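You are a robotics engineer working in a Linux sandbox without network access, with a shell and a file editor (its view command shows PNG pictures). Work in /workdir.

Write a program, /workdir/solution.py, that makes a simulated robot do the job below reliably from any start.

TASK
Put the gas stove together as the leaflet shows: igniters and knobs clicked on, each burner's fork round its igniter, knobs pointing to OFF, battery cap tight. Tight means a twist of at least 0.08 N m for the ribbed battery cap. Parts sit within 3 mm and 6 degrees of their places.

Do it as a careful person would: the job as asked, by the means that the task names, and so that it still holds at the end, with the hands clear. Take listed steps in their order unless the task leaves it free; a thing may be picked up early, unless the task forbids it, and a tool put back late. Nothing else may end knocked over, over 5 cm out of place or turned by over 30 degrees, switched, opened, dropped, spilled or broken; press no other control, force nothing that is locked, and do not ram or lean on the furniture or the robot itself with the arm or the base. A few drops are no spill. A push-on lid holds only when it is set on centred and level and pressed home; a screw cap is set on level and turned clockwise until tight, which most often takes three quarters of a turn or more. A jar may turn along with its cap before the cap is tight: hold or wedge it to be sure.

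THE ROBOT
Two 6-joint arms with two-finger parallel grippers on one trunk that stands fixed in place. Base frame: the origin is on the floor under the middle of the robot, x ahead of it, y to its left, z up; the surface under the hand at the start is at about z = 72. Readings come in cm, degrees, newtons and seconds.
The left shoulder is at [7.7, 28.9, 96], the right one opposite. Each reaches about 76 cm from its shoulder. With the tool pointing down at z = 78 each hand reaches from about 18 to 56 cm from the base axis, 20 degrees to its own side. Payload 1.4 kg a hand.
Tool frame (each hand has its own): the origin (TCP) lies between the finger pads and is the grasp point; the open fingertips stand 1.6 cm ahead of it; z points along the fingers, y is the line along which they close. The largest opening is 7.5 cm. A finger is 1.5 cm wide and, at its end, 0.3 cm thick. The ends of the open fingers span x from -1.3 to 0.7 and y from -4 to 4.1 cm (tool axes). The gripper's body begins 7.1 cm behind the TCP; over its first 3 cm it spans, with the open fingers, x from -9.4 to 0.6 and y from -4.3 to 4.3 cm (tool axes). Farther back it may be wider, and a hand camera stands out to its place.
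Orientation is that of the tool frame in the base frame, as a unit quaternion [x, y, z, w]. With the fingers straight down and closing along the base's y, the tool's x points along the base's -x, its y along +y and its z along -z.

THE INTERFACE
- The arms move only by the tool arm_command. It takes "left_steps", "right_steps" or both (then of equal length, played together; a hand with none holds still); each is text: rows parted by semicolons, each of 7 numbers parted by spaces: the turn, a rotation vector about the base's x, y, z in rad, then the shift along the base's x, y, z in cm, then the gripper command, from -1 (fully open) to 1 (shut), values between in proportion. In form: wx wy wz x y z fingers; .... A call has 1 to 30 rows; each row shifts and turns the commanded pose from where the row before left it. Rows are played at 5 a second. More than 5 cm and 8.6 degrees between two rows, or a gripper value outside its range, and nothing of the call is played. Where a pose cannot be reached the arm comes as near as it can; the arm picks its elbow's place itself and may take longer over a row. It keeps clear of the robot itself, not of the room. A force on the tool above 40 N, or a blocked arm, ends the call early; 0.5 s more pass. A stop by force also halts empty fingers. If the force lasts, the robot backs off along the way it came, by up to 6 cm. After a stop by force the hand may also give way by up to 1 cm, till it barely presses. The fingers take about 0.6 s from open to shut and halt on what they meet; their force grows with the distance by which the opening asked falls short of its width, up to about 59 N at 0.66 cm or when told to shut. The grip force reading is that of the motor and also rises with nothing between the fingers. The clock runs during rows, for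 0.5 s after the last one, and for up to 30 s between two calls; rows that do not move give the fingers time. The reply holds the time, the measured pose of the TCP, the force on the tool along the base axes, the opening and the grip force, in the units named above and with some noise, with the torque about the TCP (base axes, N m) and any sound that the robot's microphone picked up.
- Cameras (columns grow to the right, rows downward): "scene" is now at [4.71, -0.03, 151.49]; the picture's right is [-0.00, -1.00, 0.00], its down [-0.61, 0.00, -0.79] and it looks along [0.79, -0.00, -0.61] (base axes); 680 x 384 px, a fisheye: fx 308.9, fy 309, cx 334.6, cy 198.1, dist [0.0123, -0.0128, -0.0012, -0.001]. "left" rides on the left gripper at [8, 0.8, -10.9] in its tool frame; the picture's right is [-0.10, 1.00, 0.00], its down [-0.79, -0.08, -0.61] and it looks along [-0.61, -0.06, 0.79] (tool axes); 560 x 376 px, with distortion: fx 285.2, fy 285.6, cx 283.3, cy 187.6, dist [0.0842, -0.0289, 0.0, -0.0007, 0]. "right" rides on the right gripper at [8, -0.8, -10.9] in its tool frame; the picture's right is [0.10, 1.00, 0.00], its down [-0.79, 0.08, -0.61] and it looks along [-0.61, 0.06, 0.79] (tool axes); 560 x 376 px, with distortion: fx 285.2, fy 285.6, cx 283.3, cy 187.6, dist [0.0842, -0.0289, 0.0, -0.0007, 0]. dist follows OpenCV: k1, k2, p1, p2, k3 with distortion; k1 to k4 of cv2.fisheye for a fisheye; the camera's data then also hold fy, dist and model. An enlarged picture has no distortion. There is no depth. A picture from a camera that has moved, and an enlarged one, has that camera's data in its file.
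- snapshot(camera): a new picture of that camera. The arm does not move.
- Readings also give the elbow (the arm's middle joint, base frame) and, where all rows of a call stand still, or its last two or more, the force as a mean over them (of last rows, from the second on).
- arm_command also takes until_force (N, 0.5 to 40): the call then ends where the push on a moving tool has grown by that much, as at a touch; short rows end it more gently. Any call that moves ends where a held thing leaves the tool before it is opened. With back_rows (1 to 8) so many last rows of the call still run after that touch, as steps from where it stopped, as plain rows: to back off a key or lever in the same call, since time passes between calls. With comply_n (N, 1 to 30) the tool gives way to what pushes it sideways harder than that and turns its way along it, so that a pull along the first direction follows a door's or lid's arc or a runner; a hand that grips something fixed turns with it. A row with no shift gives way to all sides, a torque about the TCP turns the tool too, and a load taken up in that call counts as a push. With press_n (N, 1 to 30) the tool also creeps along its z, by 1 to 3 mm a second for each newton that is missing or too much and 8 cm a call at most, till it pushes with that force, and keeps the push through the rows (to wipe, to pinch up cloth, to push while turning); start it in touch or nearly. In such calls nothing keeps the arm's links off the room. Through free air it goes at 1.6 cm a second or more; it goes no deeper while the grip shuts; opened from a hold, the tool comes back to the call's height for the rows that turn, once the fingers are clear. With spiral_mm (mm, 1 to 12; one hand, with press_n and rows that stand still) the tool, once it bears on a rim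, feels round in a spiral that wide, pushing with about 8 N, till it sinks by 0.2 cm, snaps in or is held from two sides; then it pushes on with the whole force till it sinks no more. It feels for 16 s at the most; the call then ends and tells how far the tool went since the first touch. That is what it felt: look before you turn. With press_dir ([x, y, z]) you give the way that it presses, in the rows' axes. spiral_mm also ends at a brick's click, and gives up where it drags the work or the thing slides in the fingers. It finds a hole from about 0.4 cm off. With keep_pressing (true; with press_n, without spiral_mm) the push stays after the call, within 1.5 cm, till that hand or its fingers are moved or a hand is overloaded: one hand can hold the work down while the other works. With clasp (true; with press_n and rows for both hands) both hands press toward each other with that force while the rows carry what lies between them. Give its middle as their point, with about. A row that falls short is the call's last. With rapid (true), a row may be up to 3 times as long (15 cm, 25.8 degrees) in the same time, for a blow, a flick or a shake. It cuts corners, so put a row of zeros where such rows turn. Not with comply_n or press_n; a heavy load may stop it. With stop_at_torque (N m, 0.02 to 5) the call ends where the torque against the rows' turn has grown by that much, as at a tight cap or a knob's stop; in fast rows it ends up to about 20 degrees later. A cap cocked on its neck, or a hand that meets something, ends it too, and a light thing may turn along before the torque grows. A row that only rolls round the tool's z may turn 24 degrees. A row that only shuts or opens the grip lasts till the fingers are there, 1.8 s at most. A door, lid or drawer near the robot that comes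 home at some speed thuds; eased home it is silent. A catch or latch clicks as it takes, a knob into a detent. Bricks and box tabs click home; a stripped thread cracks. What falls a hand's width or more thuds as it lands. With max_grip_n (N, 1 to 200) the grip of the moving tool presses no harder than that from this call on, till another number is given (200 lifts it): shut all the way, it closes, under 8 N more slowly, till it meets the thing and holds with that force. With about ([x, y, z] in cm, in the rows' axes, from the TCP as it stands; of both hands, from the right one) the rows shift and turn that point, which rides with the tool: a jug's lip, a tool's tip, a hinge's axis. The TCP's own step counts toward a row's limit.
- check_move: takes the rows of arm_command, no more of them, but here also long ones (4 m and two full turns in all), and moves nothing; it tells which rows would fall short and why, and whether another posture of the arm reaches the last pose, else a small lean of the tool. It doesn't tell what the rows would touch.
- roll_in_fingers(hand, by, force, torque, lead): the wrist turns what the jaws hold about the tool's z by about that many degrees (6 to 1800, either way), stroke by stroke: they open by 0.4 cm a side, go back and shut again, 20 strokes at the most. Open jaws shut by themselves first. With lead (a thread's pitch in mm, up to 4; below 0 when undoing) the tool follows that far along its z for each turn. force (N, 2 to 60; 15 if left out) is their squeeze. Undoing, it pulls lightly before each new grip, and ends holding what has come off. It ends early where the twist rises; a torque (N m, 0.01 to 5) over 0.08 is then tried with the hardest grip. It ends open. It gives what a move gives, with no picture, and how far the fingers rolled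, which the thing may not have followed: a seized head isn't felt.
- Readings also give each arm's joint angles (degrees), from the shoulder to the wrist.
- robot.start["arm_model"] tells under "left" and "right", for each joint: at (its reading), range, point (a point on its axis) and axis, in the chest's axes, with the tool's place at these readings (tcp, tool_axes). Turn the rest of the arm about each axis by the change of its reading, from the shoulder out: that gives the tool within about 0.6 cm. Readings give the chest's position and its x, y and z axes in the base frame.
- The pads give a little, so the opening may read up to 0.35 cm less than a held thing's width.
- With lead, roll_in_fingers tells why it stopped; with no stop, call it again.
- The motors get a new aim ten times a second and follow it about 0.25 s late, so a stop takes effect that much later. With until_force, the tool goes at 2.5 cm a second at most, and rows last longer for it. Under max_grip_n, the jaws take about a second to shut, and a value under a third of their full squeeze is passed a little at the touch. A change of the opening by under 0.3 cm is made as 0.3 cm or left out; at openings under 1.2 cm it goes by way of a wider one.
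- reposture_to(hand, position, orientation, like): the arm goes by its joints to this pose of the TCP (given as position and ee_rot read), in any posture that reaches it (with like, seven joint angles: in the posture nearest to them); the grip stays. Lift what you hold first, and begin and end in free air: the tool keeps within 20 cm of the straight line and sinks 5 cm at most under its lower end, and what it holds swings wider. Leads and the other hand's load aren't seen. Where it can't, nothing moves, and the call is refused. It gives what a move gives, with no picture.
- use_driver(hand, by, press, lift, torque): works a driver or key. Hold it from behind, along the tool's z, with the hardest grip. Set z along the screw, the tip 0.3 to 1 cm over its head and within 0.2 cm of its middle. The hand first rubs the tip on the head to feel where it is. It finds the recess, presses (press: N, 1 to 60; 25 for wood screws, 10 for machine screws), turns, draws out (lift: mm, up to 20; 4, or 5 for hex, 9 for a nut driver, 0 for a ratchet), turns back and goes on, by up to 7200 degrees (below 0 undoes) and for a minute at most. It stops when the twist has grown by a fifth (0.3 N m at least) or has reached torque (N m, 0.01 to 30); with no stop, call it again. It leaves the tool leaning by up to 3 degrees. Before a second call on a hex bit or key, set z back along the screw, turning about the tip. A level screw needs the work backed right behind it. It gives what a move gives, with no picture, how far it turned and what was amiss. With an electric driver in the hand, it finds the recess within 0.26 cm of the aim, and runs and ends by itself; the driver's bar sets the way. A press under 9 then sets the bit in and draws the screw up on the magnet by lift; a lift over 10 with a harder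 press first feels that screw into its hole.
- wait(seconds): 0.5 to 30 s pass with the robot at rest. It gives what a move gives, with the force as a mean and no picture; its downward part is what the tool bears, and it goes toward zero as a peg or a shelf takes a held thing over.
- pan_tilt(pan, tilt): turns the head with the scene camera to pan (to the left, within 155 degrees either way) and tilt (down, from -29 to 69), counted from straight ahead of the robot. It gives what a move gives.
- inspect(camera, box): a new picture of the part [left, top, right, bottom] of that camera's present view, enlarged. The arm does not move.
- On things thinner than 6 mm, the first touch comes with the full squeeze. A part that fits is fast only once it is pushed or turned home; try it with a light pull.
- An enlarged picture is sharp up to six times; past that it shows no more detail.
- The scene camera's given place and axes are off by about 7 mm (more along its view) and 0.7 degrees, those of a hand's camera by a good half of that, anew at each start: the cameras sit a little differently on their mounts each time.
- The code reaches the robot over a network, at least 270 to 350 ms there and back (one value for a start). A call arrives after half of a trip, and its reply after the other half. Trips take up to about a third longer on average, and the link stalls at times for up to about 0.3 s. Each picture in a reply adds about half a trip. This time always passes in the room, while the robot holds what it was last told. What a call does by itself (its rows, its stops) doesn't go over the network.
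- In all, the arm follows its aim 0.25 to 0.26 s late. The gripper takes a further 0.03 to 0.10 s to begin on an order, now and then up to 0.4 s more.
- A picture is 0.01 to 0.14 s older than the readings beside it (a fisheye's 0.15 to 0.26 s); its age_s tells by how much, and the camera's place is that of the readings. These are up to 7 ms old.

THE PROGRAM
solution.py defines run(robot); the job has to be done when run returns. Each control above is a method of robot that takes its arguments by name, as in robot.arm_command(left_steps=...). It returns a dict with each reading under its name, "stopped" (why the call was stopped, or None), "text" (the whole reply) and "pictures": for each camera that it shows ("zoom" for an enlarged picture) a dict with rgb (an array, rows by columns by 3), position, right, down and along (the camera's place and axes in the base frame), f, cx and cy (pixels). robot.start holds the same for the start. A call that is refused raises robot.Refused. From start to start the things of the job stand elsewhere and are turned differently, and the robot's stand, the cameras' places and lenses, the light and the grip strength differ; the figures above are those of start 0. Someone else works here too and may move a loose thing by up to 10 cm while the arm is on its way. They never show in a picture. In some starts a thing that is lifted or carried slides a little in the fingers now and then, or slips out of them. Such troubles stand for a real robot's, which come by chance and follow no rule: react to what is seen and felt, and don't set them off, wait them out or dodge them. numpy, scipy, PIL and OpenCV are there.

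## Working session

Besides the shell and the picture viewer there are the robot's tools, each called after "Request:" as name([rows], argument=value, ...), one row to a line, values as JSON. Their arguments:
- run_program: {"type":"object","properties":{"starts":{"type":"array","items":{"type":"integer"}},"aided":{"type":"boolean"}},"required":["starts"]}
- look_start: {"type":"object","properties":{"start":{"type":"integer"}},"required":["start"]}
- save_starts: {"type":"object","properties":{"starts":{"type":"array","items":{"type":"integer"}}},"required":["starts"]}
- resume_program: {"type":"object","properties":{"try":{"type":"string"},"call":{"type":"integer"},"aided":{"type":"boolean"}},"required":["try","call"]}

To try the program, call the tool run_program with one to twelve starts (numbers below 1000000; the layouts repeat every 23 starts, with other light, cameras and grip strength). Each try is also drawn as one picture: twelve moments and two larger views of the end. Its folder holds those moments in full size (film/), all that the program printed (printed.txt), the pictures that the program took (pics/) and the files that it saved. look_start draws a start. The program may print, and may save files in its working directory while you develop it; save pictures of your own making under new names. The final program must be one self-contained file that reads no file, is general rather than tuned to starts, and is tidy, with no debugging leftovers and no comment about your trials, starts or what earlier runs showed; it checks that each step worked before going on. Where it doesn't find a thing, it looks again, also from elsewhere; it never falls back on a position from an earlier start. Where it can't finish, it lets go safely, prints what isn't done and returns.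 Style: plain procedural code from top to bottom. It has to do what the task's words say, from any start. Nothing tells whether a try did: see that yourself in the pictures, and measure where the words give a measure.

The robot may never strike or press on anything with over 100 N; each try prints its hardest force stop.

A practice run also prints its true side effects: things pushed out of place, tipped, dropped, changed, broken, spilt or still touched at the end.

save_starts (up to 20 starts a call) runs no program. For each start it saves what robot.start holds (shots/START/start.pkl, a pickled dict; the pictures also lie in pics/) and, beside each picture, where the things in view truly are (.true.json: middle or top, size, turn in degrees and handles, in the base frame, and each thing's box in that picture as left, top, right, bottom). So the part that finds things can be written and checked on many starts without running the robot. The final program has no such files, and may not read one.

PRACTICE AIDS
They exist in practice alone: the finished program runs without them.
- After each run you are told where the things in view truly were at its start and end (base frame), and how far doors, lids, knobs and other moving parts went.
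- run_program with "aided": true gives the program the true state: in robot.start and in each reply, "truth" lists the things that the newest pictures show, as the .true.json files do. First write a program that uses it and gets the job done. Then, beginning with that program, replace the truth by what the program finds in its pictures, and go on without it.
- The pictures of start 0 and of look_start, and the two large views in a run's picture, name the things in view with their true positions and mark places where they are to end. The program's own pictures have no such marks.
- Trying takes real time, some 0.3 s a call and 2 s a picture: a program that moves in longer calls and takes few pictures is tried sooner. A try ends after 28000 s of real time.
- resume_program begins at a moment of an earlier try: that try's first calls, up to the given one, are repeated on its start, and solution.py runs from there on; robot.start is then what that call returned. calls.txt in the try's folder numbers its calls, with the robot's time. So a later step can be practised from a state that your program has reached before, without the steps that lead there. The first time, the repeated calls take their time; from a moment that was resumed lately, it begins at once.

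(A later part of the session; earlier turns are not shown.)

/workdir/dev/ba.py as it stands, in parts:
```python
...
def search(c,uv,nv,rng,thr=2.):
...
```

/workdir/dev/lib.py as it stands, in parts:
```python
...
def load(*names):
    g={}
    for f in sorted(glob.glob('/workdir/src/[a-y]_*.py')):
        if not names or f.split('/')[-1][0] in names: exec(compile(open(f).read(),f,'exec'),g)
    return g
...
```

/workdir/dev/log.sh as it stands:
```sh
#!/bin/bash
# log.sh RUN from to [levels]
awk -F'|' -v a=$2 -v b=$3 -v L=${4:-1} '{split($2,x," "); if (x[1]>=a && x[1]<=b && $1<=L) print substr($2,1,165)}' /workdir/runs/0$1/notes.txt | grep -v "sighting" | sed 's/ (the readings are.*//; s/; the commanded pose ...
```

```bash
cd /workdir; python - <<'E'
import glob,re,collections
import numpy as np
rows=collections.defaultdict(list)
for f in sorted(glob.glob('runs/0[34]*/notes.txt')):
    if int(f[5:8])<35: continue
    kind=None;seq=[]
    for l in open(f):
        m=re.search(r'==  (\d+) ([a-z ]+?) -?\d t',l)
        if m or '==  end' in l:
            if kind: rows[kind].append((f[5:16],seq))
            kind=m.group(2) if m else None;seq=[]
        m=re.search(r'entered off \[([^]]*)\]',l)
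        if m: seq.append(tuple(float(x) for x in m.group(1).split(',')))
for k,v in rows.items():
    n=[len(s) for _,s in v if s]
    print(k,len(n),'mean tries %.2f'%np.mean(n),sorted(n)[-6:])
for k in ('knob','igniter'):
    print(k)
    for f,s in rows[k]:
        if len(s)>1: print('  ',f,' '.join('(%.2f %.2f |%.2f)'%x for x in s))
E
```

```text
drip ring 34 mean tries 1.09 [1, 1, 1, 1, 2, 3]
knob 30 mean tries 2.17 [3, 3, 3, 4, 5, 9]
igniter 35 mean tries 1.43 [2, 2, 3, 3, 4, 4]
mixer tube 35 mean tries 1.11 [1, 1, 2, 2, 2, 2]
large burner head 16 mean tries 1.12 [1, 1, 1, 1, 2, 2]
small burner head 16 mean tries 1.06 [1, 1, 1, 1, 1, 2]
large flame ring 16 mean tries 1.25 [1, 1, 2, 2, 2, 2]
small flame ring 16 mean tries 1.12 [1, 1, 1, 1, 2, 2]
large burner cap 16 mean tries 1.00 [1, 1, 1, 1, 1, 1]
small burner cap 16 mean tries 1.00 [1, 1, 1, 1, 1, 1]
bezel 32 mean tries 1.28 [2, 2, 2, 2, 2, 4]
battery 21 mean tries 1.10 [1, 1, 1, 1, 2, 2]
battery cap 16 mean tries 2.00 [2, 2, 2, 2, 2, 2]
pan support 32 mean tries 1.06 [1, 1, 1, 1, 1, 3]
knob
   035_start14 (-0.06 -0.09 |0.51) (0.01 0.04 |0.02)
   035_start14 (0.06 -0.04 |0.58) (-0.08 -0.00 |0.75) (0.29 0.06 |0.96) (-0.03 0.04 |0.18)
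   035_start15 (-0.13 0.04 |0.69) (-0.04 0.03 |0.08)
   035_start16 (-0.15 0.23 |0.55) (-0.00 -0.01 |0.06)
   035_start17 (-0.09 0.10 |0.58) (0.02 -0.04 |0.03)
   039_start18 (-0.27 -0.08 |0.65) (-0.03 -0.02 |0.07)
   039_start19 (-0.48 -0.11 |0.67) (0.01 0.04 |0.23)
   039_start19 (-0.08 -0.11 |0.75) (0.07 -0.04 |0.03)
   039_start34 (0.03 0.03 |0.56) (-0.11 0.02 |0.23)
   039_start40 (-0.09 -0.14 |0.62) (-0.30 -0.07 |0.75) (-0.03 -0.03 |0.09)
   040_start20 (-0.24 -0.10 |0.39) (-0.24 -0.08 |0.43) (-0.13 -0.03 |0.46) (-0.27 -0.01 |0.42) (0.07 -0.01 |0.43)
   040_start21 (-0.20 -0.19 |0.69) (0.02 0.17 |0.59) (-0.17 -0.01 |0.25)
   040_start21 (0.01 -0.14 |0.59) (-0.13 0.02 |0.18)
   040_start22 (0.10 -0.13 |1.11) (-0.10 -0.06 |0.70) (-0.12 0.02 |0.21)
   040_start63 (0.02 -0.12 |0.55) (-0.09 0.04 |0.13)
   041_start11 (0.08 0.07 |0.70) (0.01 -0.04 |0.05)
   041_start11 (-0.37 0.06 |0.56) (0.02 -0.09 |0.07)
   041_start11 (-0.05 0.21 |0.64) (-0.08 -0.18 |0.68) (-0.16 0.08 |0.17)
   041_start12 (0.04 -0.01 |0.48) (-0.08 0.11 |0.74) (0.22 -0.06 |0.96) (-0.10 0.05 |0.62) (-0.12 0.10 |0.74) (0.10 -0.20 |1.01) (0.42 -0.03 |0.83) (-0.45 -0.03 |0.80) (-0.04 -0.03 |0.10)
igniter
   035_start16 (-0.14 0.14 |0.86) (-0.09 0.01 |0.13)
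   038_start0/ (-0.07 -0.12 |0.78) (-0.11 0.03 |0.16)
   038_start5/ (-0.36 0.02 |0.97) (-0.27 0.18 |0.95) (-0.01 -0.00 |0.13)
   039_start18 (-0.00 0.33 |1.02) (-0.06 -0.23 |0.97) (0.15 -0.08 |0.90) (-0.13 0.04 |0.18)
   039_start40 (-0.05 -0.06 |0.86) (-0.01 -0.29 |0.95) (-0.05 0.02 |0.22)
   040_start20 (-0.06 -0.17 |0.84) (-0.11 0.01 |0.11)
   040_start21 (-0.26 0.17 |0.92) (-0.03 0.02 |0.10)
   041_start11 (0.02 0.05 |0.67) (-0.21 0.01 |0.29)
   041_start11 (0.02 0.14 |1.01) (0.04 0.22 |0.95) (0.15 0.08 |0.93) (-0.10 -0.23 |-0.02)
```

Request:
run_program(starts=[121,125,127,128])

```text
start 121: the program ran to its end; ended at 1466 s after 728 calls; force stops 1, the hardest at 40 N; side effects: none; picture: runs/042_start121/film.png
truly, at the start (base frame, cm): cream gas stove middle [61.1, 4.7, 75.9], turned -95.0 degrees; brass mixer tube middle [34.7, 15.2, 74.6], turned -70.0 degrees; drip ring middle [40.6, 53.3, 72.9], turned -76.0 degrees; large burner head middle [57.7, 31.9, 73.4], turned -89.0 degrees; large flame ring middle [45.7, 33.1, 72.6], turned -92.0 degrees; large burner cap middle [36.8, 36.1, 72.7], turned -57.0 degrees; black pan support middle [62.2, 49.8, 74.4], turned -113.0 degrees; chrome knob bezel middle [34.2, 26.3, 72.4], turned -88.0 degrees; brass mixer tube middle [41.6, -3.6, 74.6], turned -70.0 degrees; drip ring middle [42.4, -43.2, 72.9], turned -83.0 degrees; small burner head middle [59.0, -22.4, 73.4], turned -101.0 degrees; small flame ring middle [51.0, -24.2, 72.6], turned -78.0 degrees; small burner cap middle [41.6, -27.0, 72.7], turned -125.0 degrees; black pan support middle [61.6, -37.4, 74.4], turned -90.0 degrees; chrome knob bezel middle [38.9, -18.9, 72.4], turned -99.0 degrees; green igniter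 battery middle [38.2, 5.8, 75.1], turned -70.0 degrees
truly, at the end (base frame, cm): cream gas stove middle [61.1, 4.7, 75.9], turned -95.0 degrees; drip ring middle [65.3, 15.5, 78.0], turned -102.0 degrees; large burner head middle [64.6, 15.5, 78.6], turned -94.0 degrees; large flame ring middle [65.3, 15.5, 80.2], turned -111.0 degrees; large burner cap middle [65.2, 15.5, 81.0], turned -82.0 degrees; black pan support middle [65.4, 15.5, 80.6], turned 176.0 degrees; chrome knob bezel middle [53.6, 16.5, 78.6], turned -96.0 degrees; drip ring middle [63.9, -4.6, 78.0], turned -110.0 degrees; small burner head middle [63.0, -4.3, 78.6], turned -93.0 degrees; small flame ring middle [63.7, -4.3, 80.2], turned -61.0 degrees; small burner cap middle [63.8, -4.3, 81.0], turned -106.0 degrees; black pan support middle [63.8, -4.5, 80.6], turned -5.0 degrees; chrome knob bezel middle [52.0, -3.5, 78.6], turned -88.0 degrees; white igniter middle [61.7, 15.8, 78.2], turned -52.0 degrees; black stove knob middle [53.7, 16.5, 80.4], turned -95.0 degrees; white igniter middle [60.7, -4.2, 78.2], turned -77.0 degrees
38 ==  0 igniter -1 t 165
63 ==  1 igniter 1 t 248
88 ==  2 mixer tube -1 t 319
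113 ==  3 mixer tube 1 t 391
139 ==  4 drip ring -1 t 469
159 ==  5 drip ring 1 t 527
181 ==  6 large burner head -1 t 589
200 ==  fetched t 650
223 ==  7 small burner head 1 t 710
244 ==  8 large flame ring -1 t 777
267 ==  9 small flame ring 1 t 861
291 ==  10 large burner cap -1 t 949
Setback: stopped in row 1 (left hand): the force on the tool passed its limit at 40 N (the readings are from after the stop); the commanded pose is now the measured one
299 SETBACK stopped in row 1 (left hand): the force on the tool passed its limit at 40 N (the readings are from after the stop); the commanded pose is now the measured one
328 ==  11 small burner cap 1 t 1059
350 ==  12 bezel -1 t 1126
371 ==  13 bezel 1 t 1179
393 ==  14 battery 0 t 1234
429 ==  15 knob -1 t 1357
443 ==  fetched t 1415
489 ==  16 knob 1 t 1562
506 ==  fetched t 1627
533 ==  17 battery cap 0 t 1715
547 ==  fetched t 1759
560 ==  fetched t 1805
674 ==  18 pan support -1 t 2355
696 ==  19 pan support 1 t 2416
727 ==  end t 2502

start 125: the program ran to its end; ended at 2360 s after 1103 calls; force stops 7, the hardest at 54 N; side effects: none; picture: runs/042_start125/film.png
truly, at the start (base frame, cm): cream gas stove middle [41.3, 38.2, 75.9], turned -94.0 degrees; brass mixer tube middle [20.7, 51.5, 74.6], turned -88.0 degrees; large burner head middle [43.9, 70.5, 73.4], turned -92.0 degrees; large flame ring middle [33.5, 66.8, 72.6], turned -88.0 degrees; large burner cap middle [24.3, 67.8, 72.7], turned -62.0 degrees; black pan support middle [46.4, 86.4, 74.4], turned -100.0 degrees; chrome knob bezel middle [21.2, 59.2, 72.4], turned -111.0 degrees; brass mixer tube middle [21.3, 31.5, 74.6], turned -88.0 degrees; drip ring middle [25.3, -8.4, 72.9], turned -99.0 degrees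; small burner head middle [43.9, 9.8, 73.4], turned -80.0 degrees; small flame ring middle [29.5, 10.1, 72.6], turned -104.0 degrees; small burner cap middle [21.8, 13.6, 72.7], turned -108.0 degrees; black pan support middle [46.2, -3.8, 74.4], turned -96.0 degrees; chrome knob bezel middle [20.3, 24.0, 72.4], turned -83.0 degrees; green igniter battery middle [21.0, 41.5, 75.1], turned -88.0 degrees; black stove knob middle [56.6, 65.0, 73.3], turned -99.0 degrees
truly, at the end (base frame, cm): cream gas stove middle [41.3, 38.2, 75.9], turned -94.0 degrees; brass mixer tube middle [20.6, 51.5, 74.6], turned -88.0 degrees; drip ring middle [45.5, 48.9, 78.0], turned 172.0 degrees; large burner cap middle [45.4, 48.9, 81.0], turned -101.0 degrees; black pan support middle [46.4, 86.4, 74.4], turned -100.0 degrees; chrome knob bezel middle [33.8, 49.9, 78.6], turned -134.0 degrees; brass mixer tube middle [21.2, 31.5, 74.6], turned -88.0 degrees; drip ring middle [44.1, 29.1, 78.0], turned -163.0 degrees; small burner head middle [43.1, 29.3, 78.6], turned -95.0 degrees; small burner cap middle [43.9, 29.3, 81.0], turned -138.0 degrees; black pan support middle [46.2, -3.8, 74.4], turned -96.0 degrees; chrome knob bezel middle [20.3, 24.0, 72.4], turned -83.0 degrees; green igniter battery middle [20.9, 41.5, 75.1], turned -88.0 degrees; black stove knob middle [56.6, 65.0, 73.3], turned -99.0 degrees; white igniter middle [21.1, 36.6, 75.4], turned -88.0 degrees; black stove knob middle [60.8, 8.9, 73.3], turned -60.0 degrees
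 are from after the stop); the commanded pose is now the measured one
974 SETBACK stopped in row 4 (left hand): the force on the tool passed its limit at 54 N (the readings are from after the stop); the commanded pose is now the measured one
987 ASTRAY [-0.31,0.13,-5.47,3.93,0.57,-0.68]
Setback: stopped in row 25 (left hand): the force on the tool passed its limit at 40 N (the readings are from after the stop); the commanded pose is now the measured one
991 SETBACK stopped in row 25 (left hand): the force on the tool passed its limit at 40 N (the readings are from after the stop); the commanded pose is now the measured one
Setback: stopped in row 4 (left hand): the force on the tool passed its limit at 49 N (the readings are from after the stop); the commanded pose is now the measured one
1010 SETBACK stopped in row 4 (left hand): the force on the tool passed its limit at 49 N (the readings are from after the stop); the commanded pose is now the measured one
Setback: stopped in row 4 (left hand): the force on the tool passed its limit at 49 N (the readings are from after the stop); the commanded pose is now the measured one
1037 SETBACK stopped in row 4 (left hand): the force on the tool passed its limit at 49 N (the readings are from after the stop); the commanded pose is now the measured one
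1050 ASTRAY [-0.2,0.1,-5.5,4.07,0.49,-0.48]
Setback: stopped in row 4 (left hand): the force on the tool passed its limit at 53 N (the readings are from after the stop); the commanded pose is now the measured one
1067 SETBACK stopped in row 4 (left hand): the force on the tool passed its limit at 53 N (the readings are from after the stop); the commanded pose is now the measured one
1080 ASTRAY [-0.15,0.04,-5.06,3.6,0.41,-0.58]
Setback: stopped in row 4 (left hand): the force on the tool passed its limit at 52 N (the readings are from after the stop); the commanded pose is now the measured one
1097 SETBACK stopped in row 4 (left hand): the force on the tool passed its limit at 52 N (the readings are from after the stop); the commanded pose is now the measured one
1102 == FAILED bezel 1
1103 ==  end t 3542
Not done: the large burner cap on the left
Not done: the small burner cap on the right
Not done: the bezel on the left
Not done: the bezel on the right
Not done: the battery in the middle
Not done: the knob on the left
Not done: the knob on the right
Not done: the battery cap in the middle
Not done: the pan support on the left
Not done: the pan support on the right

start 127: the program ran to its end; ended at 1489 s after 711 calls; force stops 1, the hardest at 40 N; side effects: none; picture: runs/042_start127/film.png
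truly, at the start (base frame, cm): cream gas stove middle [62.9, 6.0, 75.9], turned -97.0 degrees; brass mixer tube middle [38.6, 11.9, 74.6], turned -93.0 degrees; drip ring middle [40.0, 52.4, 72.9], turned -103.0 degrees; large burner head middle [59.3, 34.0, 73.4], turned -90.0 degrees; large flame ring middle [47.2, 36.7, 72.6], turned -80.0 degrees; large burner cap middle [35.5, 35.9, 72.7], turned -86.0 degrees; black pan support middle [66.1, 50.3, 74.4], turned -55.0 degrees; chrome knob bezel middle [36.9, 24.0, 72.4], turned -105.0 degrees; brass mixer tube middle [37.5, -8.1, 74.6], turned -93.0 degrees; drip ring middle [43.0, -44.1, 72.9], turned -89.0 degrees; small burner head middle [60.0, -23.3, 73.4], turned -97.0 degrees; small flame ring middle [52.0, -22.8, 72.6], turned -90.0 degrees; small burner cap middle [37.7, -22.5, 72.7], turned -106.0 degrees; black pan support middle [60.4, -38.4, 74.4], turned -94.0 degrees; chrome knob bezel middle [44.8, -21.6, 72.4], turned -99.0 degrees; green igniter battery middle [38.1, 1.9, 75.1], turned -93.0 degrees
truly, at the end (base frame, cm): cream gas stove middle [62.9, 6.0, 75.9], turned -97.0 degrees; drip ring middle [67.7, 16.6, 78.0], turned -132.0 degrees; large burner head middle [66.9, 16.7, 78.6], turned -97.0 degrees; large flame ring middle [67.5, 16.6, 80.2], turned -103.0 degrees; large burner cap middle [67.4, 16.6, 81.0], turned -171.0 degrees; black pan support middle [67.7, 16.6, 80.6], turned -97.0 degrees; chrome knob bezel middle [56.0, 18.2, 78.6], turned -107.0 degrees; drip ring middle [65.1, -3.2, 78.0], turned -124.0 degrees; small burner head middle [64.4, -3.1, 78.6], turned -97.0 degrees; small flame ring middle [65.0, -3.2, 80.2], turned -84.0 degrees; small burner cap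 middle [64.9, -3.2, 81.0], turned -76.0 degrees; black pan support middle [65.1, -3.2, 80.6], turned -7.0 degrees; chrome knob bezel middle [53.5, -1.7, 78.6], turned -77.0 degrees; white igniter middle [64.0, 17.1, 78.2], turned -68.0 degrees; black stove knob middle [56.0, 18.2, 80.4], turned -97.0 degrees; white igniter middle [62.1, -2.8, 78.2], turned -109.0 degrees
38 ==  0 igniter -1 t 168
64 ==  1 igniter 1 t 253
90 ==  2 mixer tube -1 t 328
113 ==  3 mixer tube 1 t 401
138 ==  4 drip ring -1 t 482
164 ==  5 drip ring 1 t 547
193 ==  6 large burner head -1 t 620
Setback: stopped in row 4 (left hand): the force on the tool passed its limit at 40 N (the readings are from after the stop); the commanded pose is now the measured one
202 SETBACK stopped in row 4 (left hand): the force on the tool passed its limit at 40 N (the readings are from after the stop); the commanded pose is now the measured one
231 ==  7 small burner head 1 t 711
255 ==  8 large flame ring -1 t 782
281 ==  9 small flame ring 1 t 876
303 ==  10 large burner cap -1 t 955
326 ==  11 small burner cap 1 t 1032
349 ==  12 bezel -1 t 1095
369 ==  13 bezel 1 t 1151
392 ==  14 battery 0 t 1199
440 ==  15 knob -1 t 1427
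458 ==  fetched t 1480
483 ==  16 knob 1 t 1570
498 ==  fetched t 1620
534 ==  17 battery cap 0 t 1748
549 ==  fetched t 1792
562 ==  fetched t 1836
665 ==  18 pan support -1 t 2394
684 ==  19 pan support 1 t 2443
710 ==  end t 2513

start 128: the program ran to its end; ended at 1580 s after 820 calls; force stops 0; side effects: none; picture: runs/042_start128/film.png
truly, at the start (base frame, cm): cream gas stove middle [62.5, 6.3, 75.9], turned -91.0 degrees; brass mixer tube middle [44.7, 17.5, 74.6], turned -100.0 degrees; drip ring middle [40.2, 48.9, 72.9], turned -99.0 degrees; large burner head middle [56.5, 33.7, 73.4], turned -78.0 degrees; large flame ring middle [44.3, 36.3, 72.6], turned -86.0 degrees; large burner cap middle [35.8, 35.6, 72.7], turned -109.0 degrees; black pan support middle [62.2, 52.9, 74.4], turned -82.0 degrees; chrome knob bezel middle [43.9, 27.2, 72.4], turned -69.0 degrees; brass mixer tube middle [41.3, -2.2, 74.6], turned -100.0 degrees; drip ring middle [40.8, -41.1, 72.9], turned -70.0 degrees; small burner cap middle [38.8, -26.9, 72.7], turned -117.0 degrees; black pan support middle [60.7, -41.8, 74.4], turned -88.0 degrees; chrome knob bezel middle [39.6, -13.4, 72.4], turned -113.0 degrees; green igniter battery middle [43.0, 7.7, 75.1], turned -100.0 degrees; white igniter middle [43.8, 12.6, 75.4], turned -100.0 degrees; black stove knob middle [71.7, 36.3, 73.3], turned -98.0 degrees
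truly, at the end (base frame, cm): cream gas stove middle [62.5, 6.3, 75.9], turned -91.0 degrees; drip ring middle [66.2, 17.3, 78.0], turned -103.0 degrees; large burner head middle [65.4, 17.4, 78.6], turned -92.0 degrees; large flame ring middle [66.0, 17.4, 80.2], turned -109.0 degrees; large burner cap middle [66.1, 17.4, 81.0], turned 167.0 degrees; black pan support middle [66.2, 17.3, 80.6], turned 179.0 degrees; chrome knob bezel middle [54.4, 17.6, 78.6], turned -69.0 degrees; drip ring middle [65.9, -2.6, 78.0], turned -90.0 degrees; small burner head middle [64.9, -2.6, 78.6], turned -92.0 degrees; small flame ring middle [65.5, -2.5, 80.2], turned -64.0 degrees; small burner cap middle [65.5, -2.5, 81.0], turned -85.0 degrees; black pan support middle [65.7, -2.6, 80.6], turned -1.0 degrees; chrome knob bezel middle [53.9, -2.4, 78.6], turned -106.0 degrees; white igniter middle [62.5, 17.4, 78.2], turned -46.0 degrees; black stove knob middle [54.4, 17.6, 80.4], turned -91.0 degrees; white igniter middle [62.6, -2.6, 78.2], turned -137.0 degrees
38 ==  0 igniter -1 t 162
71 ==  1 igniter 1 t 268
102 ==  2 mixer tube -1 t 356
133 ==  3 mixer tube 1 t 451
160 ==  4 drip ring -1 t 529
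193 ==  5 drip ring 1 t 606
214 ==  6 large burner head -1 t 671
237 ==  7 small burner head 1 t 739
263 ==  8 large flame ring -1 t 830
288 ==  9 small flame ring 1 t 915
309 ==  10 large burner cap -1 t 998
334 ==  11 small burner cap 1 t 1077
362 ==  12 bezel -1 t 1142
382 ==  13 bezel 1 t 1186
404 ==  14 battery 0 t 1233
451 ==  15 knob -1 t 1327
465 ==  fetched t 1373
479 ASTRAY [0.72,1.67,-5.09,2.36,0.11,0.6]
514 ==  16 knob 1 t 1499
530 ==  fetched t 1551
554 ==  17 battery cap 0 t 1630
770 ==  18 pan support -1 t 2482
797 ==  19 pan support 1 t 2558
819 ==  end t 2630
```

```bash
cd /workdir; dev/log.sh 42_start125 0 1103 0 | cut -c1-150; echo; dev/log.sh 42_start125 0 130 1 | cut -c1-170 | head -90
```

```text
53 ==  0 igniter -1 t 217
75 SETBACK no igniter is to be seen
97 SETBACK no igniter is to be seen
119 SETBACK no igniter is to be seen
158 ==  1 igniter 1 t 535
161 SETBACK the igniter is not where it was
188 SETBACK no igniter is to be seen
210 SETBACK no igniter is to be seen
232 SETBACK no igniter is to be seen
254 SETBACK no igniter is to be seen
271 SETBACK the igniter is not where it was
276 == FAILED igniter 1
277 ==  2 mixer tube -1 t 891
298 SETBACK no mixer tube is to be seen
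320 SETBACK no mixer tube is to be seen
342 SETBACK no mixer tube is to be seen
364 SETBACK no mixer tube is to be seen
386 SETBACK no mixer tube is to be seen
386 == FAILED mixer tube -1
387 ==  3 mixer tube 1 t 1208
408 SETBACK no mixer tube is to be seen
430 SETBACK no mixer tube is to be seen
452 SETBACK no mixer tube is to be seen
473 SETBACK the mixer tube is not seen well
483 SETBACK the mixer tube is not seen well
493 SETBACK the mixer tube is not seen well
503 SETBACK the mixer tube is not seen well
513 SETBACK the mixer tube is not seen well
523 SETBACK the mixer tube is not seen well
533 SETBACK the mixer tube is not seen well
541 SETBACK the mixer tube is not where it was
568 SETBACK no mixer tube is to be seen
568 == FAILED mixer tube 1
569 ==  4 drip ring -1 t 1573
594 ==  5 drip ring 1 t 1637
624 ==  6 large burner head -1 t 1716
670 SETBACK the large burner head does not sit right
689 ==  7 small burner head 1 t 1885
709 ==  fetched t 1941
742 SETBACK the small burner head does not sit right
760 ==  8 large flame ring -1 t 2058
784 ==  9 small flame ring 1 t 2114
805 ==  10 large burner cap -1 t 2165
828 ==  11 small burner cap 1 t 2220
858 SETBACK the small burner cap does not sit right
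880 ==  12 bezel -1 t 2366
914 SETBACK the bezel does not sit right
930 ==  13 bezel 1 t 2498
944 SETBACK stopped in row 4 (left hand): the force on the tool passed its limit at 46 N
957 ASTRAY [-0.33,0.34,-5.93,4.42,0.48,-0.61]
974 SETBACK stopped in row 4 (left hand): the force on the tool passed its limit at 54 N
987 ASTRAY [-0.31,0.13,-5.47,3.93,0.57,-0.68]
991 SETBACK stopped in row 25 (left hand): the force on the tool passed its limit at 40 N
1010 SETBACK stopped in row 4 (left hand): the force on the tool passed its limit at 49 N
1037 SETBACK stopped in row 4 (left hand): the force on the tool passed its limit at 49 N
1050 ASTRAY [-0.2,0.1,-5.5,4.07,0.49,-0.48]
1067 SETBACK stopped in row 4 (left hand): the force on the tool passed its limit at 53 N
1080 ASTRAY [-0.15,0.04,-5.06,3.6,0.41,-0.58]
1097 SETBACK stopped in row 4 (left hand): the force on the tool passed its limit at 52 N
1102 == FAILED bezel 1
1103 ==  end t 3542

0 fingers left 0.97 [0.03,0.11,-0.05,0.31,0.26,-0.14]
0 fingers right 0.91 [-0.33,0.57,0.39,0.29,-0.23,0.24]
13 scene 0.99 [-0.14,0.77,-4.35,0.67,0.25,-1.58]
13 lost ['rack', 'drip ring', 'bezel', 'large burner cap'] 0
15 calibrate 0.98 [1.4,-1.43,-2.52,0.2,0.67,0.56]
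17 calibrate 0.98 [0.14,0.11,-0.72,0.04,0.01,-0.13]
19 calibrate 0.98 [-0.18,-0.02,-0.24,0.07,-0.06,0.05]
21 calibrate 0.97 [0.36,0.05,0.19,-0.27,0.26,0.11]
23 calibrate 0.94 [-0.02,0.45,0.08,0.11,-0.15,-0.1]
25 calibrate 0.98 [-0.13,0.06,-0.2,-0.04,-0.04,-0.13]
25 errors [-0.23,-1.25,-0.23,0.92,-0.36,0.84,0.01,0.7,0.65,1.6,1.96,2.54,-0.01,0.08,-0.06,-0.05,0.,0.01,0.46,0.55,0.4]
29 calibrate 0.94 [2.47,-0.97,0.3,0.27,1.08,1.11]
31 calibrate 0.95 [-0.15,-0.06,0.01,-0.23,0.12,-0.03]
33 calibrate 0.97 [0.16,0.37,0.44,-0.28,0.13,0.]
35 calibrate 0.92 [-0.,-0.,-0.37,0.26,-0.21,-0.04]
35 errors [-0.98,-0.57,0.8,0.76,-0.57,0.26,0.05,0.27,0.14,1.15,-0.12,1.62,0.1,0.11,0.02,0.03,0.01,-0.02,0.07,-0.1,0.6]
39 lost ['rack', 'drip ring', 'bezel', 'large burner cap'] 0
41 lost ['rack', 'drip ring', 'bezel', 'large burner cap'] 0
43 lost ['rack', 'bezel'] 0
45 lost ['rack', 'bezel'] 0
47 lost ['rack'] 0
50 lost ['rack'] 0
53 lost ['rack'] 0
53 ==  0 igniter -1 t 217
59 scene 0.99 [-0.1,0.77,0.01,0.,-0.01,-1.59]
59 lost ['rack'] 0
61 lost ['rack'] 0
63 lost ['rack'] 0
65 lost ['rack'] 0
67 lost ['rack'] 0
69 lost ['rack'] 0
72 lost ['rack'] 0
75 lost ['rack'] 0
75 SETBACK no igniter is to be seen
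81 scene 0.99 [-0.1,0.76,0.,0.,-0.01,-1.58]
81 lost ['rack'] 0
83 lost ['rack'] 0
85 lost ['rack'] 0
87 lost ['rack'] 0
89 lost ['rack'] 0
91 lost ['rack'] 0
94 lost ['rack'] 0
97 lost ['rack'] 0
97 SETBACK no igniter is to be seen
103 scene 0.99 [-0.11,0.76,0.,-0.,-0.01,-1.58]
103 lost ['rack'] 0
105 lost ['rack'] 0
107 lost ['rack'] 0
109 lost ['rack'] 0
111 lost ['rack'] 0
113 lost ['rack'] 0
116 lost ['rack'] 0
119 lost ['rack'] 0
119 SETBACK no igniter is to be seen
125 scene 0.99 [-0.11,0.76,0.,0.,-0.01,-1.58]
125 lost ['rack'] 0
127 lost ['rack'] 0
129 lost ['rack'] 0
```

View /workdir/runs/042_start125/film.png

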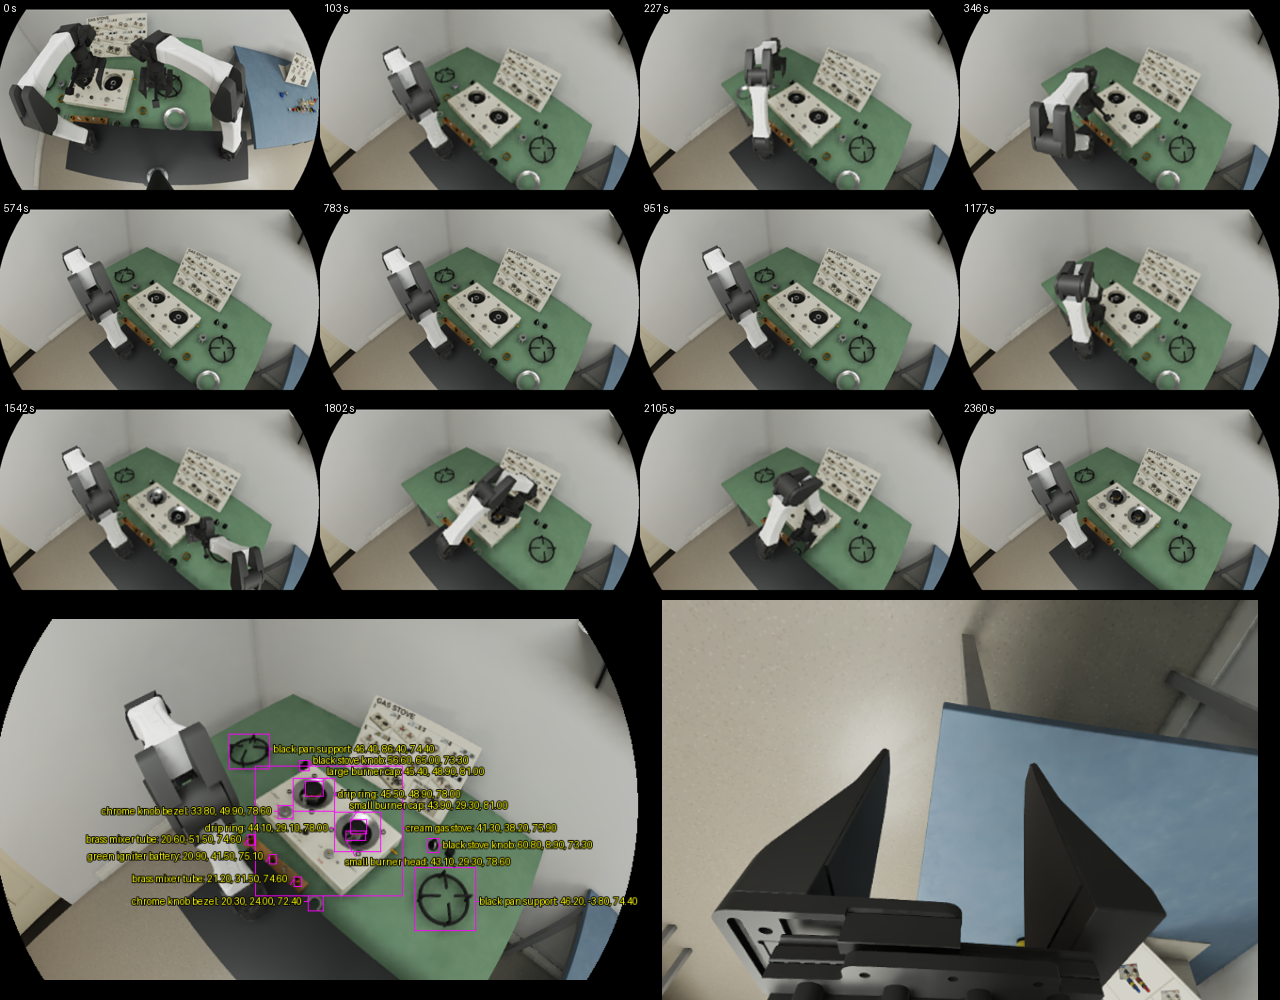

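```bash
cd /workdir; cat src/e_find.py; cat dev/show.py; dev/log.sh 42_start125 130 165 1 | cut -c1-170; dev/log.sh 42_start125 452 495 1 | cut -c1-170;  dev/log.sh 42_start125 930 992 1 | cut -c1-170; ls runs/042_start125 | grep "^k0" | head -60 | tr '\n' ' '; python - <<'E'
import pickle
L=pickle.load(open('/workdir/dev/layouts.pkl','rb'));print(type(L),len(L))
E
```

```text
# ---------------------------------------------------------------- finding things

def colours(picture):
    """How far each pixel looks like the table, and like light, black and brass things, judged against the table's
    own colour. What is dark and has the table's tint may be a shadow or a black thing."""
    if 'colours' not in picture:
        rgb = picture['rgb'] + 2
        green = (rgb[..., 1] > 1.1 * rgb[..., 0]) & (rgb[..., 1] > 1.05 * rgb[..., 2])
        red, light, blue = np.log(rgb / np.median(rgb[green] if green.any() else rgb[0], 0)).transpose(2, 0, 1)
        dark, tinted = light < -.8, red - light > .11
        brass = tinted & (blue - red < -.55)
        picture['colours'] = dict(table=~tinted * np.where(dark, .6, 1), black=(dark & ~brass) * np.where(tinted, 1, .7),
                                  brass=brass, light=tinted & ~dark & ~brass)
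    return picture['colours']


def share_of(picture, colour, points):
    """The share of the points that show a colour; a point out of sight counts as a third."""
    pixels = project(picture, points)
    cell = np.clip(pixels + .5, 0, picture['size'] - 1).astype(int)
    return np.where(in_view(picture, pixels), colours(picture)[colour][cell[..., 1], cell[..., 0]], .33).mean(-1)


def samples(shape):
    """Points that show a shape's colour from above, and points in the air around it."""
    if 'body' not in shape:
        reach = shape['radius'] + 1.4
        points = np.random.default_rng(0).uniform((-reach, -reach, 0), (reach, reach, shape['height']), (60000, 3))
        solid = inside(shape, points)
        upper = ~inside(shape, points + UP * .2) & (points[:, 2] > .4 * shape['height'])
        shape['body'] = points[solid & (upper | (shape['colour'] == 'black'))][:70]
        beside = [inside(shape, points + .7 * np.array([np.cos(a), np.sin(a), 0])) for a in np.arange(8) * np.pi / 4]
        shape['air'] = points[~solid & np.any(beside, 0)][:200]
    return shape['body'], shape['air']


def likeness(picture, kind, places, yaw):
    """From -1 to 1, how well the colours at these nearby places match a thing of this kind."""
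    shape, R = SHAPES[kind], turn(UP * yaw)
    body, air = samples(shape)
    eye = (picture['pose'][:3, 3] - places.mean(0)) @ R
    air = air[~blocked(shape, air, eye) & ~blocked(shape, air, eye, -1)]
    body, air = (places[:, None] + points @ R.T for points in (body, air))
    around = share_of(picture, 'table', air) - share_of(picture, shape['colour'], air)
    return share_of(picture, shape['colour'], body) + (around - 1) / 2


def table_grid(middle, reach, step):
    x, y = np.meshgrid(np.arange(-reach, reach, step), np.arange(-reach, reach, step))
    return np.c_[middle[0] + x.ravel(), middle[1] + y.ravel(), np.full(x.size, TABLE)]


def hide(picture, points, margin):
    """Leave out the part of a picture that lies within these points' outline."""
    points = apply(inverse(picture['pose']), points)
    if (points[:, 2] > 1).sum() > 2:
        hull = cv2.convexHull(np.clip(lens(picture, points[points[:, 2] > 1]), -9000, 9000).astype(np.int32))
        cv2.fillPoly(picture['hidden'], [hull], 1)
        cv2.polylines(picture['hidden'], [hull], True, 1, 2 * margin)
        picture.pop('edges', None)


def pointer_merit(picture, T):
    """Below zero unless a knob's fin is plainly brighter on the side where its pointer should be."""
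    line = np.array([(0, y, 2.6) for y in (-1.3, -.9, -.5, .5, .9, 1.3)])
    cell = np.clip(project(picture, apply(T, line)) + .5, 0, picture['size'] - 1).astype(int)
    brightness = picture['rgb'][cell[:, 1], cell[:, 0], 1]
    return np.clip(np.log((brightness[:3].mean() + 5) / (brightness[3:].mean() + 5)) - 1.2, -1, .1)


def find_fin(picture, T):
    """A knob's pose, turned so that its fin lies on the picture's edges and its pointer on a bright line."""
    poses, merits, maps = [T @ upright((0, 0, 0), yaw) for yaw in range(0, 360, 8)], [], edge_maps(picture, 2)
    for pose in poses:
        pixels, across = normals(picture, *visible_edges(picture, SHAPES['knob'], pose, ()))
        cell = np.clip(pixels + .5, 0, picture['size'] - 1).astype(int)
        merits.append(maps[direction_of(across), cell[:, 1], cell[:, 0]].mean() + pointer_merit(picture, pose) / 8)
    return poses[np.argmax(merits)]


def find_fork(picture, kind, T):
    """A burner head's pose, turned so that its fork lies on the picture's edges and on a light colour."""
    along, maps = -SHAPES[kind]['radius'] - np.linspace(.15, 1.3, 6), edge_maps(picture, 1.5)
    prongs, gaps, sides = ([(x, y, 2.3) for x in across for y in along]
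                           for across in ((-.85, .85), (-1.6, 0, 1.6), (-1.08, -.62, .62, 1.08)))
    poses, merits = [T @ upright((0, 0, 0), yaw) for yaw in range(0, 360, 3)], []
    for pose in poses:
        pixels, across = normals(picture, apply(pose, sides), pose[:3, 1])
        cell = np.clip(pixels + .5, 0, picture['size'] - 1).astype(int)
        light = share_of(picture, 'light', apply(pose, prongs)) - share_of(picture, 'light', apply(pose, gaps)) / 2
        merits.append(maps[direction_of(across), cell[:, 1], cell[:, 0]].mean() + light / 2)
    return poses[np.argmax(merits)]


def find_prongs(picture, T):
    """A pan support's pose, turned so that its prongs lie on black."""
    prongs = [(x * a, y * a, 4.5) for a in np.linspace(1.8, 4.8, 9) for x in (-1, 1) for y in (-1, 1)]
    return max((T @ upright((0, 0, 0), yaw) for yaw in sorted(range(-45, 45, 3), key=abs)),
               key=lambda pose: share_of(picture, 'black', apply(pose, prongs)))


def fit_thing(picture, kind, T, doubt, others=()):
    """As fit_pose, for a loose thing whose fork, prongs or pointer may lie another way than T has it."""
    fit = fit_pose(picture, SHAPES[kind], T, doubt, others)
    if kind.endswith(('head', 'support', 'knob')) and fit[1] > 0:
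        turned = (find_fin(picture, fit[0]) if kind == 'knob' else
                  find_fork(picture, kind, fit[0]) if kind.endswith('head') else find_prongs(picture, fit[0]))
        if abs(wrap(yaw_of(turned) - yaw_of(fit[0]))) > 5:
            again = fit_pose(picture, SHAPES[kind], upright((*turned[:2, 3], T[2, 3]), yaw_of(turned)),
                             doubt / 4 + spread(0, 0, 3, 0, 0, 0), others)
            return max(again, fit, key=lambda fit: fit[1] + pointer_merit(picture, fit[0])) if kind == 'knob' else again
    return fit


def refine(picture, kind, place, yaw):
    """The merit and the pose of a thing that stands near a place."""
    T, share, _ = fit_thing(picture, kind, upright(place, yaw), spread(.2, .2, 15, .4, .4, .1))
    return share + likeness(picture, kind, T[None, :3, 3], yaw_of(T))[0] + (kind == 'knob') * pointer_merit(picture, T), T


def patches(picture, places):
    """The places, in groups that the camera sees from about the same direction."""
    cells = np.round(places[:, :2] / (.14 * (picture['pose'][2, 3] - TABLE))) @ (1, 1000)
    return [places[cells == cell] for cell in np.unique(cells)]


def sightings(picture, kind, grid, count):
    """Likely poses of things of a kind on the table, each with its merit."""
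    shape, found = SHAPES[kind], []
    step = {'rack': 6, 'pan support': 15}.get(kind, 30)
    for yaw in np.arange(0, 180 if kind == 'knob' else shape['period'] or 1, step):
        body, air = (points @ turn(UP * yaw).T for points in samples(shape))
        places = grid[share_of(picture, shape['colour'], grid[:, None] + body[:3]) > .3]
        places = places[share_of(picture, shape['colour'], places[:, None] + body[:12]) > .5]
        places = places[share_of(picture, 'table', places[:, None] + air[:30]) > .15]
        for near in patches(picture, places):
            found += [(merit, place, yaw) for merit, place in zip(likeness(picture, kind, near, yaw), near) if merit > .4]
    chosen = []
    for merit, place, yaw in sorted(found, key=lambda item: -item[0]):
        if len(chosen) < count and all(length(place - other[:3, 3]) > shape['radius'] + 1.5 for _, other in chosen):
            chosen.append(refine(picture, kind, place, yaw))
    return chosen


def find_things(pictures, wanted, grid):
    """Poses of the wanted kinds (a list, with repeats) among the grid's places. Big things are found first
    and then left out of the pictures, so that no piece of them passes for a small thing."""
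    things, wanted = [], list(wanted)
    for least, most in ((4, 99), (2, 4), (0, 2)):
        kinds = {kind for kind in wanted if least < SHAPES[kind]['radius'] <= most}
        found = []
        for picture in pictures:
            places = grid[in_view(picture, project(picture, grid))]
            found += [(merit, kind, T) for kind in kinds
                      for merit, T in sightings(picture, kind, places, wanted.count(kind) + 1 + (most < 5))]
        for merit, kind, T in sorted(found, key=lambda item: -item[0]):
            free = all(length(T[:3, 3] - thing['pose'][:3, 3]) > 2.5 for thing in things)
            note('sighting', kind, merit, T[:3, 3], yaw_of(T), free and kind in wanted, level=2)  # dev
            if merit > 1.1 and kind in wanted and free:
                wanted.remove(kind)
                things.append(dict(kind=kind, pose=T))
                for picture in pictures:
                    hide(picture, apply(T, SHAPES[kind]['points']), 1)
    return things


def lowest(kind, T):
    return min(apply(T, SHAPES[kind]['points'])[:, 2].min(), T[2, 3])


def resting(kind, lean, yaw):
    """The pose of a part that rests with this lean, with its middle over the origin."""
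    T = frame(R=turn(UP * yaw) @ turn((0, lean, 0))) @ frame(-UP * SHAPES[kind]['height'] / 2)
    return raised(T, -lowest(kind, T))


def fallen_sightings(picture, kind, grid, others, poses, least=.5):
    """Poses, the best first, of a part that may rest in any way on the grid's places, or at one of the given poses.
    The picture must confirm at least the given share of its edges."""
    shape, maps, found = SHAPES[kind], edge_maps(picture, np.clip(picture['focus'][0] / 500, 1.2, 3)), []
    grid = grid[in_view(picture, project(picture, grid + UP))]
    for T in [resting(kind, lean, yaw) for lean in TOPPLING[kind] for yaw in range(0, 360 if lean == 90 else 1, 12)]:
        core = apply(T, np.outer((.7, .8), UP * shape['height']))
        for near in patches(picture, grid[share_of(picture, shape['colour'], grid[:, None] + core) > .6]):
            points, tangents = visible_edges(picture, shape, frame(near.mean(0)) @ T, ())
            cell = np.clip(project(picture, near[:, None] - near.mean(0) + points[::2]) + .5, 0, picture['size'] - 1).astype(int)
            merits = maps[direction_of(normals(picture, points, tangents)[1])[::2], cell[..., 1], cell[..., 0]].mean(1)
            found.append((merits.max(), frame(near[merits.argmax()]) @ T))
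    starts, chosen = list(poses), []
    for _, T in sorted(found, key=lambda item: -item[0]):
        if len(starts) < 10 and all(length((T - other)[:3, 3]) > 1.5 or T[:3, 2] @ other[:3, 2] < .9 for other in starts):
            starts.append(T)
    for start in starts:
        T, share, _ = fit_pose(picture, shape, start, spread(1, 1, 5, .3, .3, .4), others)
        merit = (share - .4 - abs(T[2, 3] - start[2, 3]) / 8) * np.sqrt(len(visible_edges(picture, shape, T, others)[0]))
        chosen += [(merit, T)] * int(share > least)
        note('fallen', kind, share, merit, apply(T, UP * shape['height'] / 2), lean_of(T), T[:2, 2], T[2, 3] - start[2, 3], level=2)  # dev
    return [T for _, T in sorted(chosen, key=lambda item: -item[0])]


def find_stove(picture):
    """The stove's rough pose: a light top with two dark wells, and free table in front and at the sides."""
    top = [(x, y, TOP) for x in (-18.5, 0, 18.5) for y in (-11.5, -4, 3.7, 11.5)] + [(x, -4, TOP) for x in (-10, 10)]
    floor = [(x + a, BURNER_Y + b, 3.2) for x in (-10, 10) for a, b in ((-3, 1), (3, 1), (-2, 3.5), (2, 3.5))]
    around = [(x, y, TOP) for x in (-22.5, 22.5) for y in (-8, 0, 10)] + [(x, -14.5, 0) for x in (-18, -14, 14, 18)]
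    grid, best = table_grid((50, 0), 80, 1.), (.5, None)
    grid = grid[share_of(picture, 'light', grid[:, None] + np.array(top)[5:7]) > .4]
    for yaw in range(-150, -29, 5):
        merit = sum(share_of(picture, colour, grid[:, None] + np.array(points) @ turn(UP * yaw).T)
                    for colour, points in (('light', top), ('black', floor), ('table', around))) / 3
        if len(grid) and merit.max() > best[0]:
            best = merit.max(), upright(grid[merit > merit.max() - .01].mean(0), yaw)
    return best[1]


"""show.py RUN[_startS] cols size  n[:mode] ...   mode: c crop round items, r raw, h hidden"""
from lib import *
g=load('a','b','c','d','e')
def rundir(run): return sorted(glob.glob('/workdir/runs/%03d_%s'%(int(run.split('_')[0]),run.split('_')[1] if '_' in run else '*')))[0]
def kept(f):
    p=pickle.load(open(f,'rb'));p['raw']=cv2.imdecode(p['image'],1);p['rgb']=cv2.GaussianBlur(p['raw'].astype('float32'),(0,0),.8);p['hidden']=cv2.imdecode(p['hidden'],0);return p
def draw(p,mode,size):
    items=[(g['SHAPES'][k],T) for k,T in p['items']];q=dict(p,rgb=p['raw'].astype('float32'))
    if 'h' in mode: q['rgb']=np.where(p['hidden'][...,None]>0,q['rgb']*.6+(90,0,0),q['rgb'])
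    if 'c' in mode: return overlay(g,q,items[-1:],box=size)
    return overlay(g,q,[] if 'r' in mode else items,k=size/p['size'][0])
if __name__=='__main__':
    d=rundir(sys.argv[1]);ims=[]
    for a in sys.argv[4:]:
        n,mode=(a+':').split(':')[:2]
        for f in sorted(glob.glob(d+'/k%04d_*.pkl'%int(n))) if n.isdigit() else [f for f in sorted(glob.glob(d+'/k*.pkl')) if n in pickle.load(open(f,'rb'))['tag']]:
            p=kept(f);im=draw(p,mode,int(sys.argv[3]));cv2.putText(im,f.split('/')[-1][1:5]+' '+p['tag'],(4,16),0,.5,(0,255,255),1);ims.append(im)
    mont(ims[:24],int(sys.argv[2]))
131 lost ['rack'] 0
133 lost [] 0
133 plan igniter False 2.49 left 0.00
135 thing igniter 0.96 [0.12,0.14,0.,-0.04,0.45,0.09] 1.09
137 thing igniter 0.98 [0.18,0.02,-0.,-0.,0.05,0.07] 1.16
140 down [-0.13,0.87,-0.24,-0.14,-0.06,-0.07] [-1.8,-1.7,1.8]
142 gripped 0.92 [0.7,-0.77,-0.09,-0.23,-0.11,-0.18] gap -0.17
145 held 0.69 [-0.4,0.14,-0.01,0.05,0.03,-0.01]
145 held 0.66 [-0.88,-9.9,-0.13,-0.32,0.25,0.23]
145 held 0.32 [3.39,-30.27,1.2,1.69,0.17,0.37]
146 stove 0.97 [-0.25,0.09,0.19,-0.08,0.29,0.08]
149    aimed off [0.53,0.01,2.17] turn [0.4,-1.15,-0.22] F [-0.,-1.,-0.] w 0.92 
151 stove 0.96 [-0.43,0.43,-0.05,-0.06,0.1,0.07]
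151    entered off [-0.09,0.02,0.13] turn [0.42,0.94,-0.04] F [-4.,-3.,4.] w 0.92 
152    pushed 16 off [-0.09,0.01,0.22] turn [0.37,0.83,-0.17] F [-4.,-3.,1.] w 0.92 
153 HEARD heard: snap
153    pushed 20 off [-0.06,0.01,0.11] turn [0.29,0.98,-0.17] F [-3.,-3.,-1.] w 0.92 
157 stove 0.96 [-0.21,0.08,0.09,-0.07,0.12,0.23]
158 seated igniter 0.90 [0.06,0.2,0.01,-0.01,-0.03,0.13]
158    truth 
158 ==  1 igniter 1 t 535
158 plan igniter False 1.94 left 0.00
160 thing igniter 0.41 [-0.02,-0.04,-0.,0.86,0.82,0.03] 1.03
161 thing igniter 0.41 [-0.02,-0.23,0.,0.89,0.85,0.01] 1.01
161 SETBACK the igniter is not where it was
452 lost ['rack'] 0
452 SETBACK no mixer tube is to be seen
458 scene 0.97 [-0.11,0.76,0.01,-0.,-0.01,-1.58]
458 lost ['rack'] 0
460 lost ['rack'] 0
462 lost ['rack'] 0
464 lost ['rack'] 0
466 lost [] 0
466 plan mixer tube False 8.54 left 0.00
468 thing mixer tube 0.46 [-0.27,-0.19,0.,0.57,0.91,-0.03] 0.58
468 plan mixer tube False 6.53 left 0.00
470 thing mixer tube 0.52 [-0.08,-0.12,0.,-0.06,-0.07,-0.07] 0.51
472 thing mixer tube 0.28 [-0.11,0.01,-0.,0.05,0.12,0.13] 0.64
473 thing mixer tube 0.31 [0.08,0.04,0.,0.28,0.54,-0.24] 0.27
473 SETBACK the mixer tube is not seen well
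478 plan mixer tube False 7.55 left 0.00
480 thing mixer tube 0.51 [0.11,0.02,0.,0.16,0.02,-0.04] 0.47
482 thing mixer tube 0.15 [-0.06,-0.06,-0.,-0.09,0.23,0.04] 0.51
483 thing mixer tube 0.13 [-0.01,-0.01,-0.,0.05,0.33,-0.16] 0.31
483 SETBACK the mixer tube is not seen well
488 plan mixer tube False 7.64 left 0.00
490 thing mixer tube 0.50 [-0.03,-0.08,0.,-0.03,0.02,-0.05] 0.42
492 thing mixer tube 0.10 [-0.01,-0.06,-0.,-0.09,0.27,0.09] 0.50
493 thing mixer tube 0.15 [-0.01,0.01,-0.,0.,0.39,-0.04] 0.38
493 SETBACK the mixer tube is not seen well
930 seated bezel 0.83 [-0.3,-0.09,-0.,0.06,-0.01,0.07]
930    truth 
930 ==  13 bezel 1 t 2498
930 plan bezel False 464.84 left 23.00
932 thing bezel 0.91 [-0.03,-0.22,-0.,0.38,-0.15,0.14] 0.14
934 thing bezel 0.92 [0.01,-0.27,0.,0.2,-0.04,0.04] 0.18
944 STOP stopped in row 4 (left hand): the force on the tool passed its limit at 46 N
944 SETBACK stopped in row 4 (left hand): the force on the tool passed its limit at 46 N
949 plan bezel False 433.08 right 54.00
955 thing bezel 0.84 [-0.46,0.67,-0.,-0.42,-0.53,-0.17] 0.00
955 plan bezel False 455.65 left 23.00
957 ASTRAY [-0.33,0.34,-5.93,4.42,0.48,-0.61]
962 thing bezel 0.89 [0.09,-0.28,0.,0.21,0.58,0.15] 0.15
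964 thing bezel 0.92 [0.09,-0.29,0.,0.2,0.15,0.04] 0.18
974 STOP stopped in row 4 (left hand): the force on the tool passed its limit at 54 N
974 SETBACK stopped in row 4 (left hand): the force on the tool passed its limit at 54 N
979 plan bezel False 434.25 right 54.00
985 thing bezel 0.83 [-0.21,0.62,-0.,-0.39,-0.68,-0.15] 0.02
985 plan bezel False 454.13 left 23.00
987 ASTRAY [-0.31,0.13,-5.47,3.93,0.57,-0.68]
991 STOP stopped in row 25 (left hand): the force on the tool passed its limit at 40 N
991 SETBACK stopped in row 25 (left hand): the force on the tool passed its limit at 40 N
k0013_1.pkl k0013_2.pkl k0013_3.pkl k0015_4.pkl k0017_5.pkl k0019_6.pkl k0021_7.pkl k0023_8.pkl k0025_9.pkl k0029_10.pkl k0031_11.pkl k0033_12.pkl k0035_13.pkl k0039_14.pkl k0041_15.pkl k0043_16.pkl k0045_17.pkl k0047_18.pkl k0050_19.pkl k0053_20.pkl k0059_21.pkl k0059_22.pkl k0059_23.pkl k0061_24.pkl k0063_25.pkl k0065_26.pkl k0067_27.pkl k0069_28.pkl k0072_29.pkl k0075_30.pkl k0081_31.pkl k0081_32.pkl k0081_33.pkl k0083_34.pkl k0085_35.pkl k0087_36.pkl k0089_37.pkl k0091_38.pkl k0094_39.pkl k0097_40.pkl k0103_41.pkl k0103_42.pkl k0103_43.pkl k0105_44.pkl k0107_45.pkl k0109_46.pkl k0111_47.pkl k0113_48.pkl k0116_49.pkl k0119_50.pkl k0125_51.pkl k0125_52.pkl k0125_53.pkl k0127_54.pkl k0129_55.pkl k0131_56.pkl k0133_57.pkl k0135_58.pkl k0137_59.pkl k0145_60.pkl <class 'dict'> 18
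```

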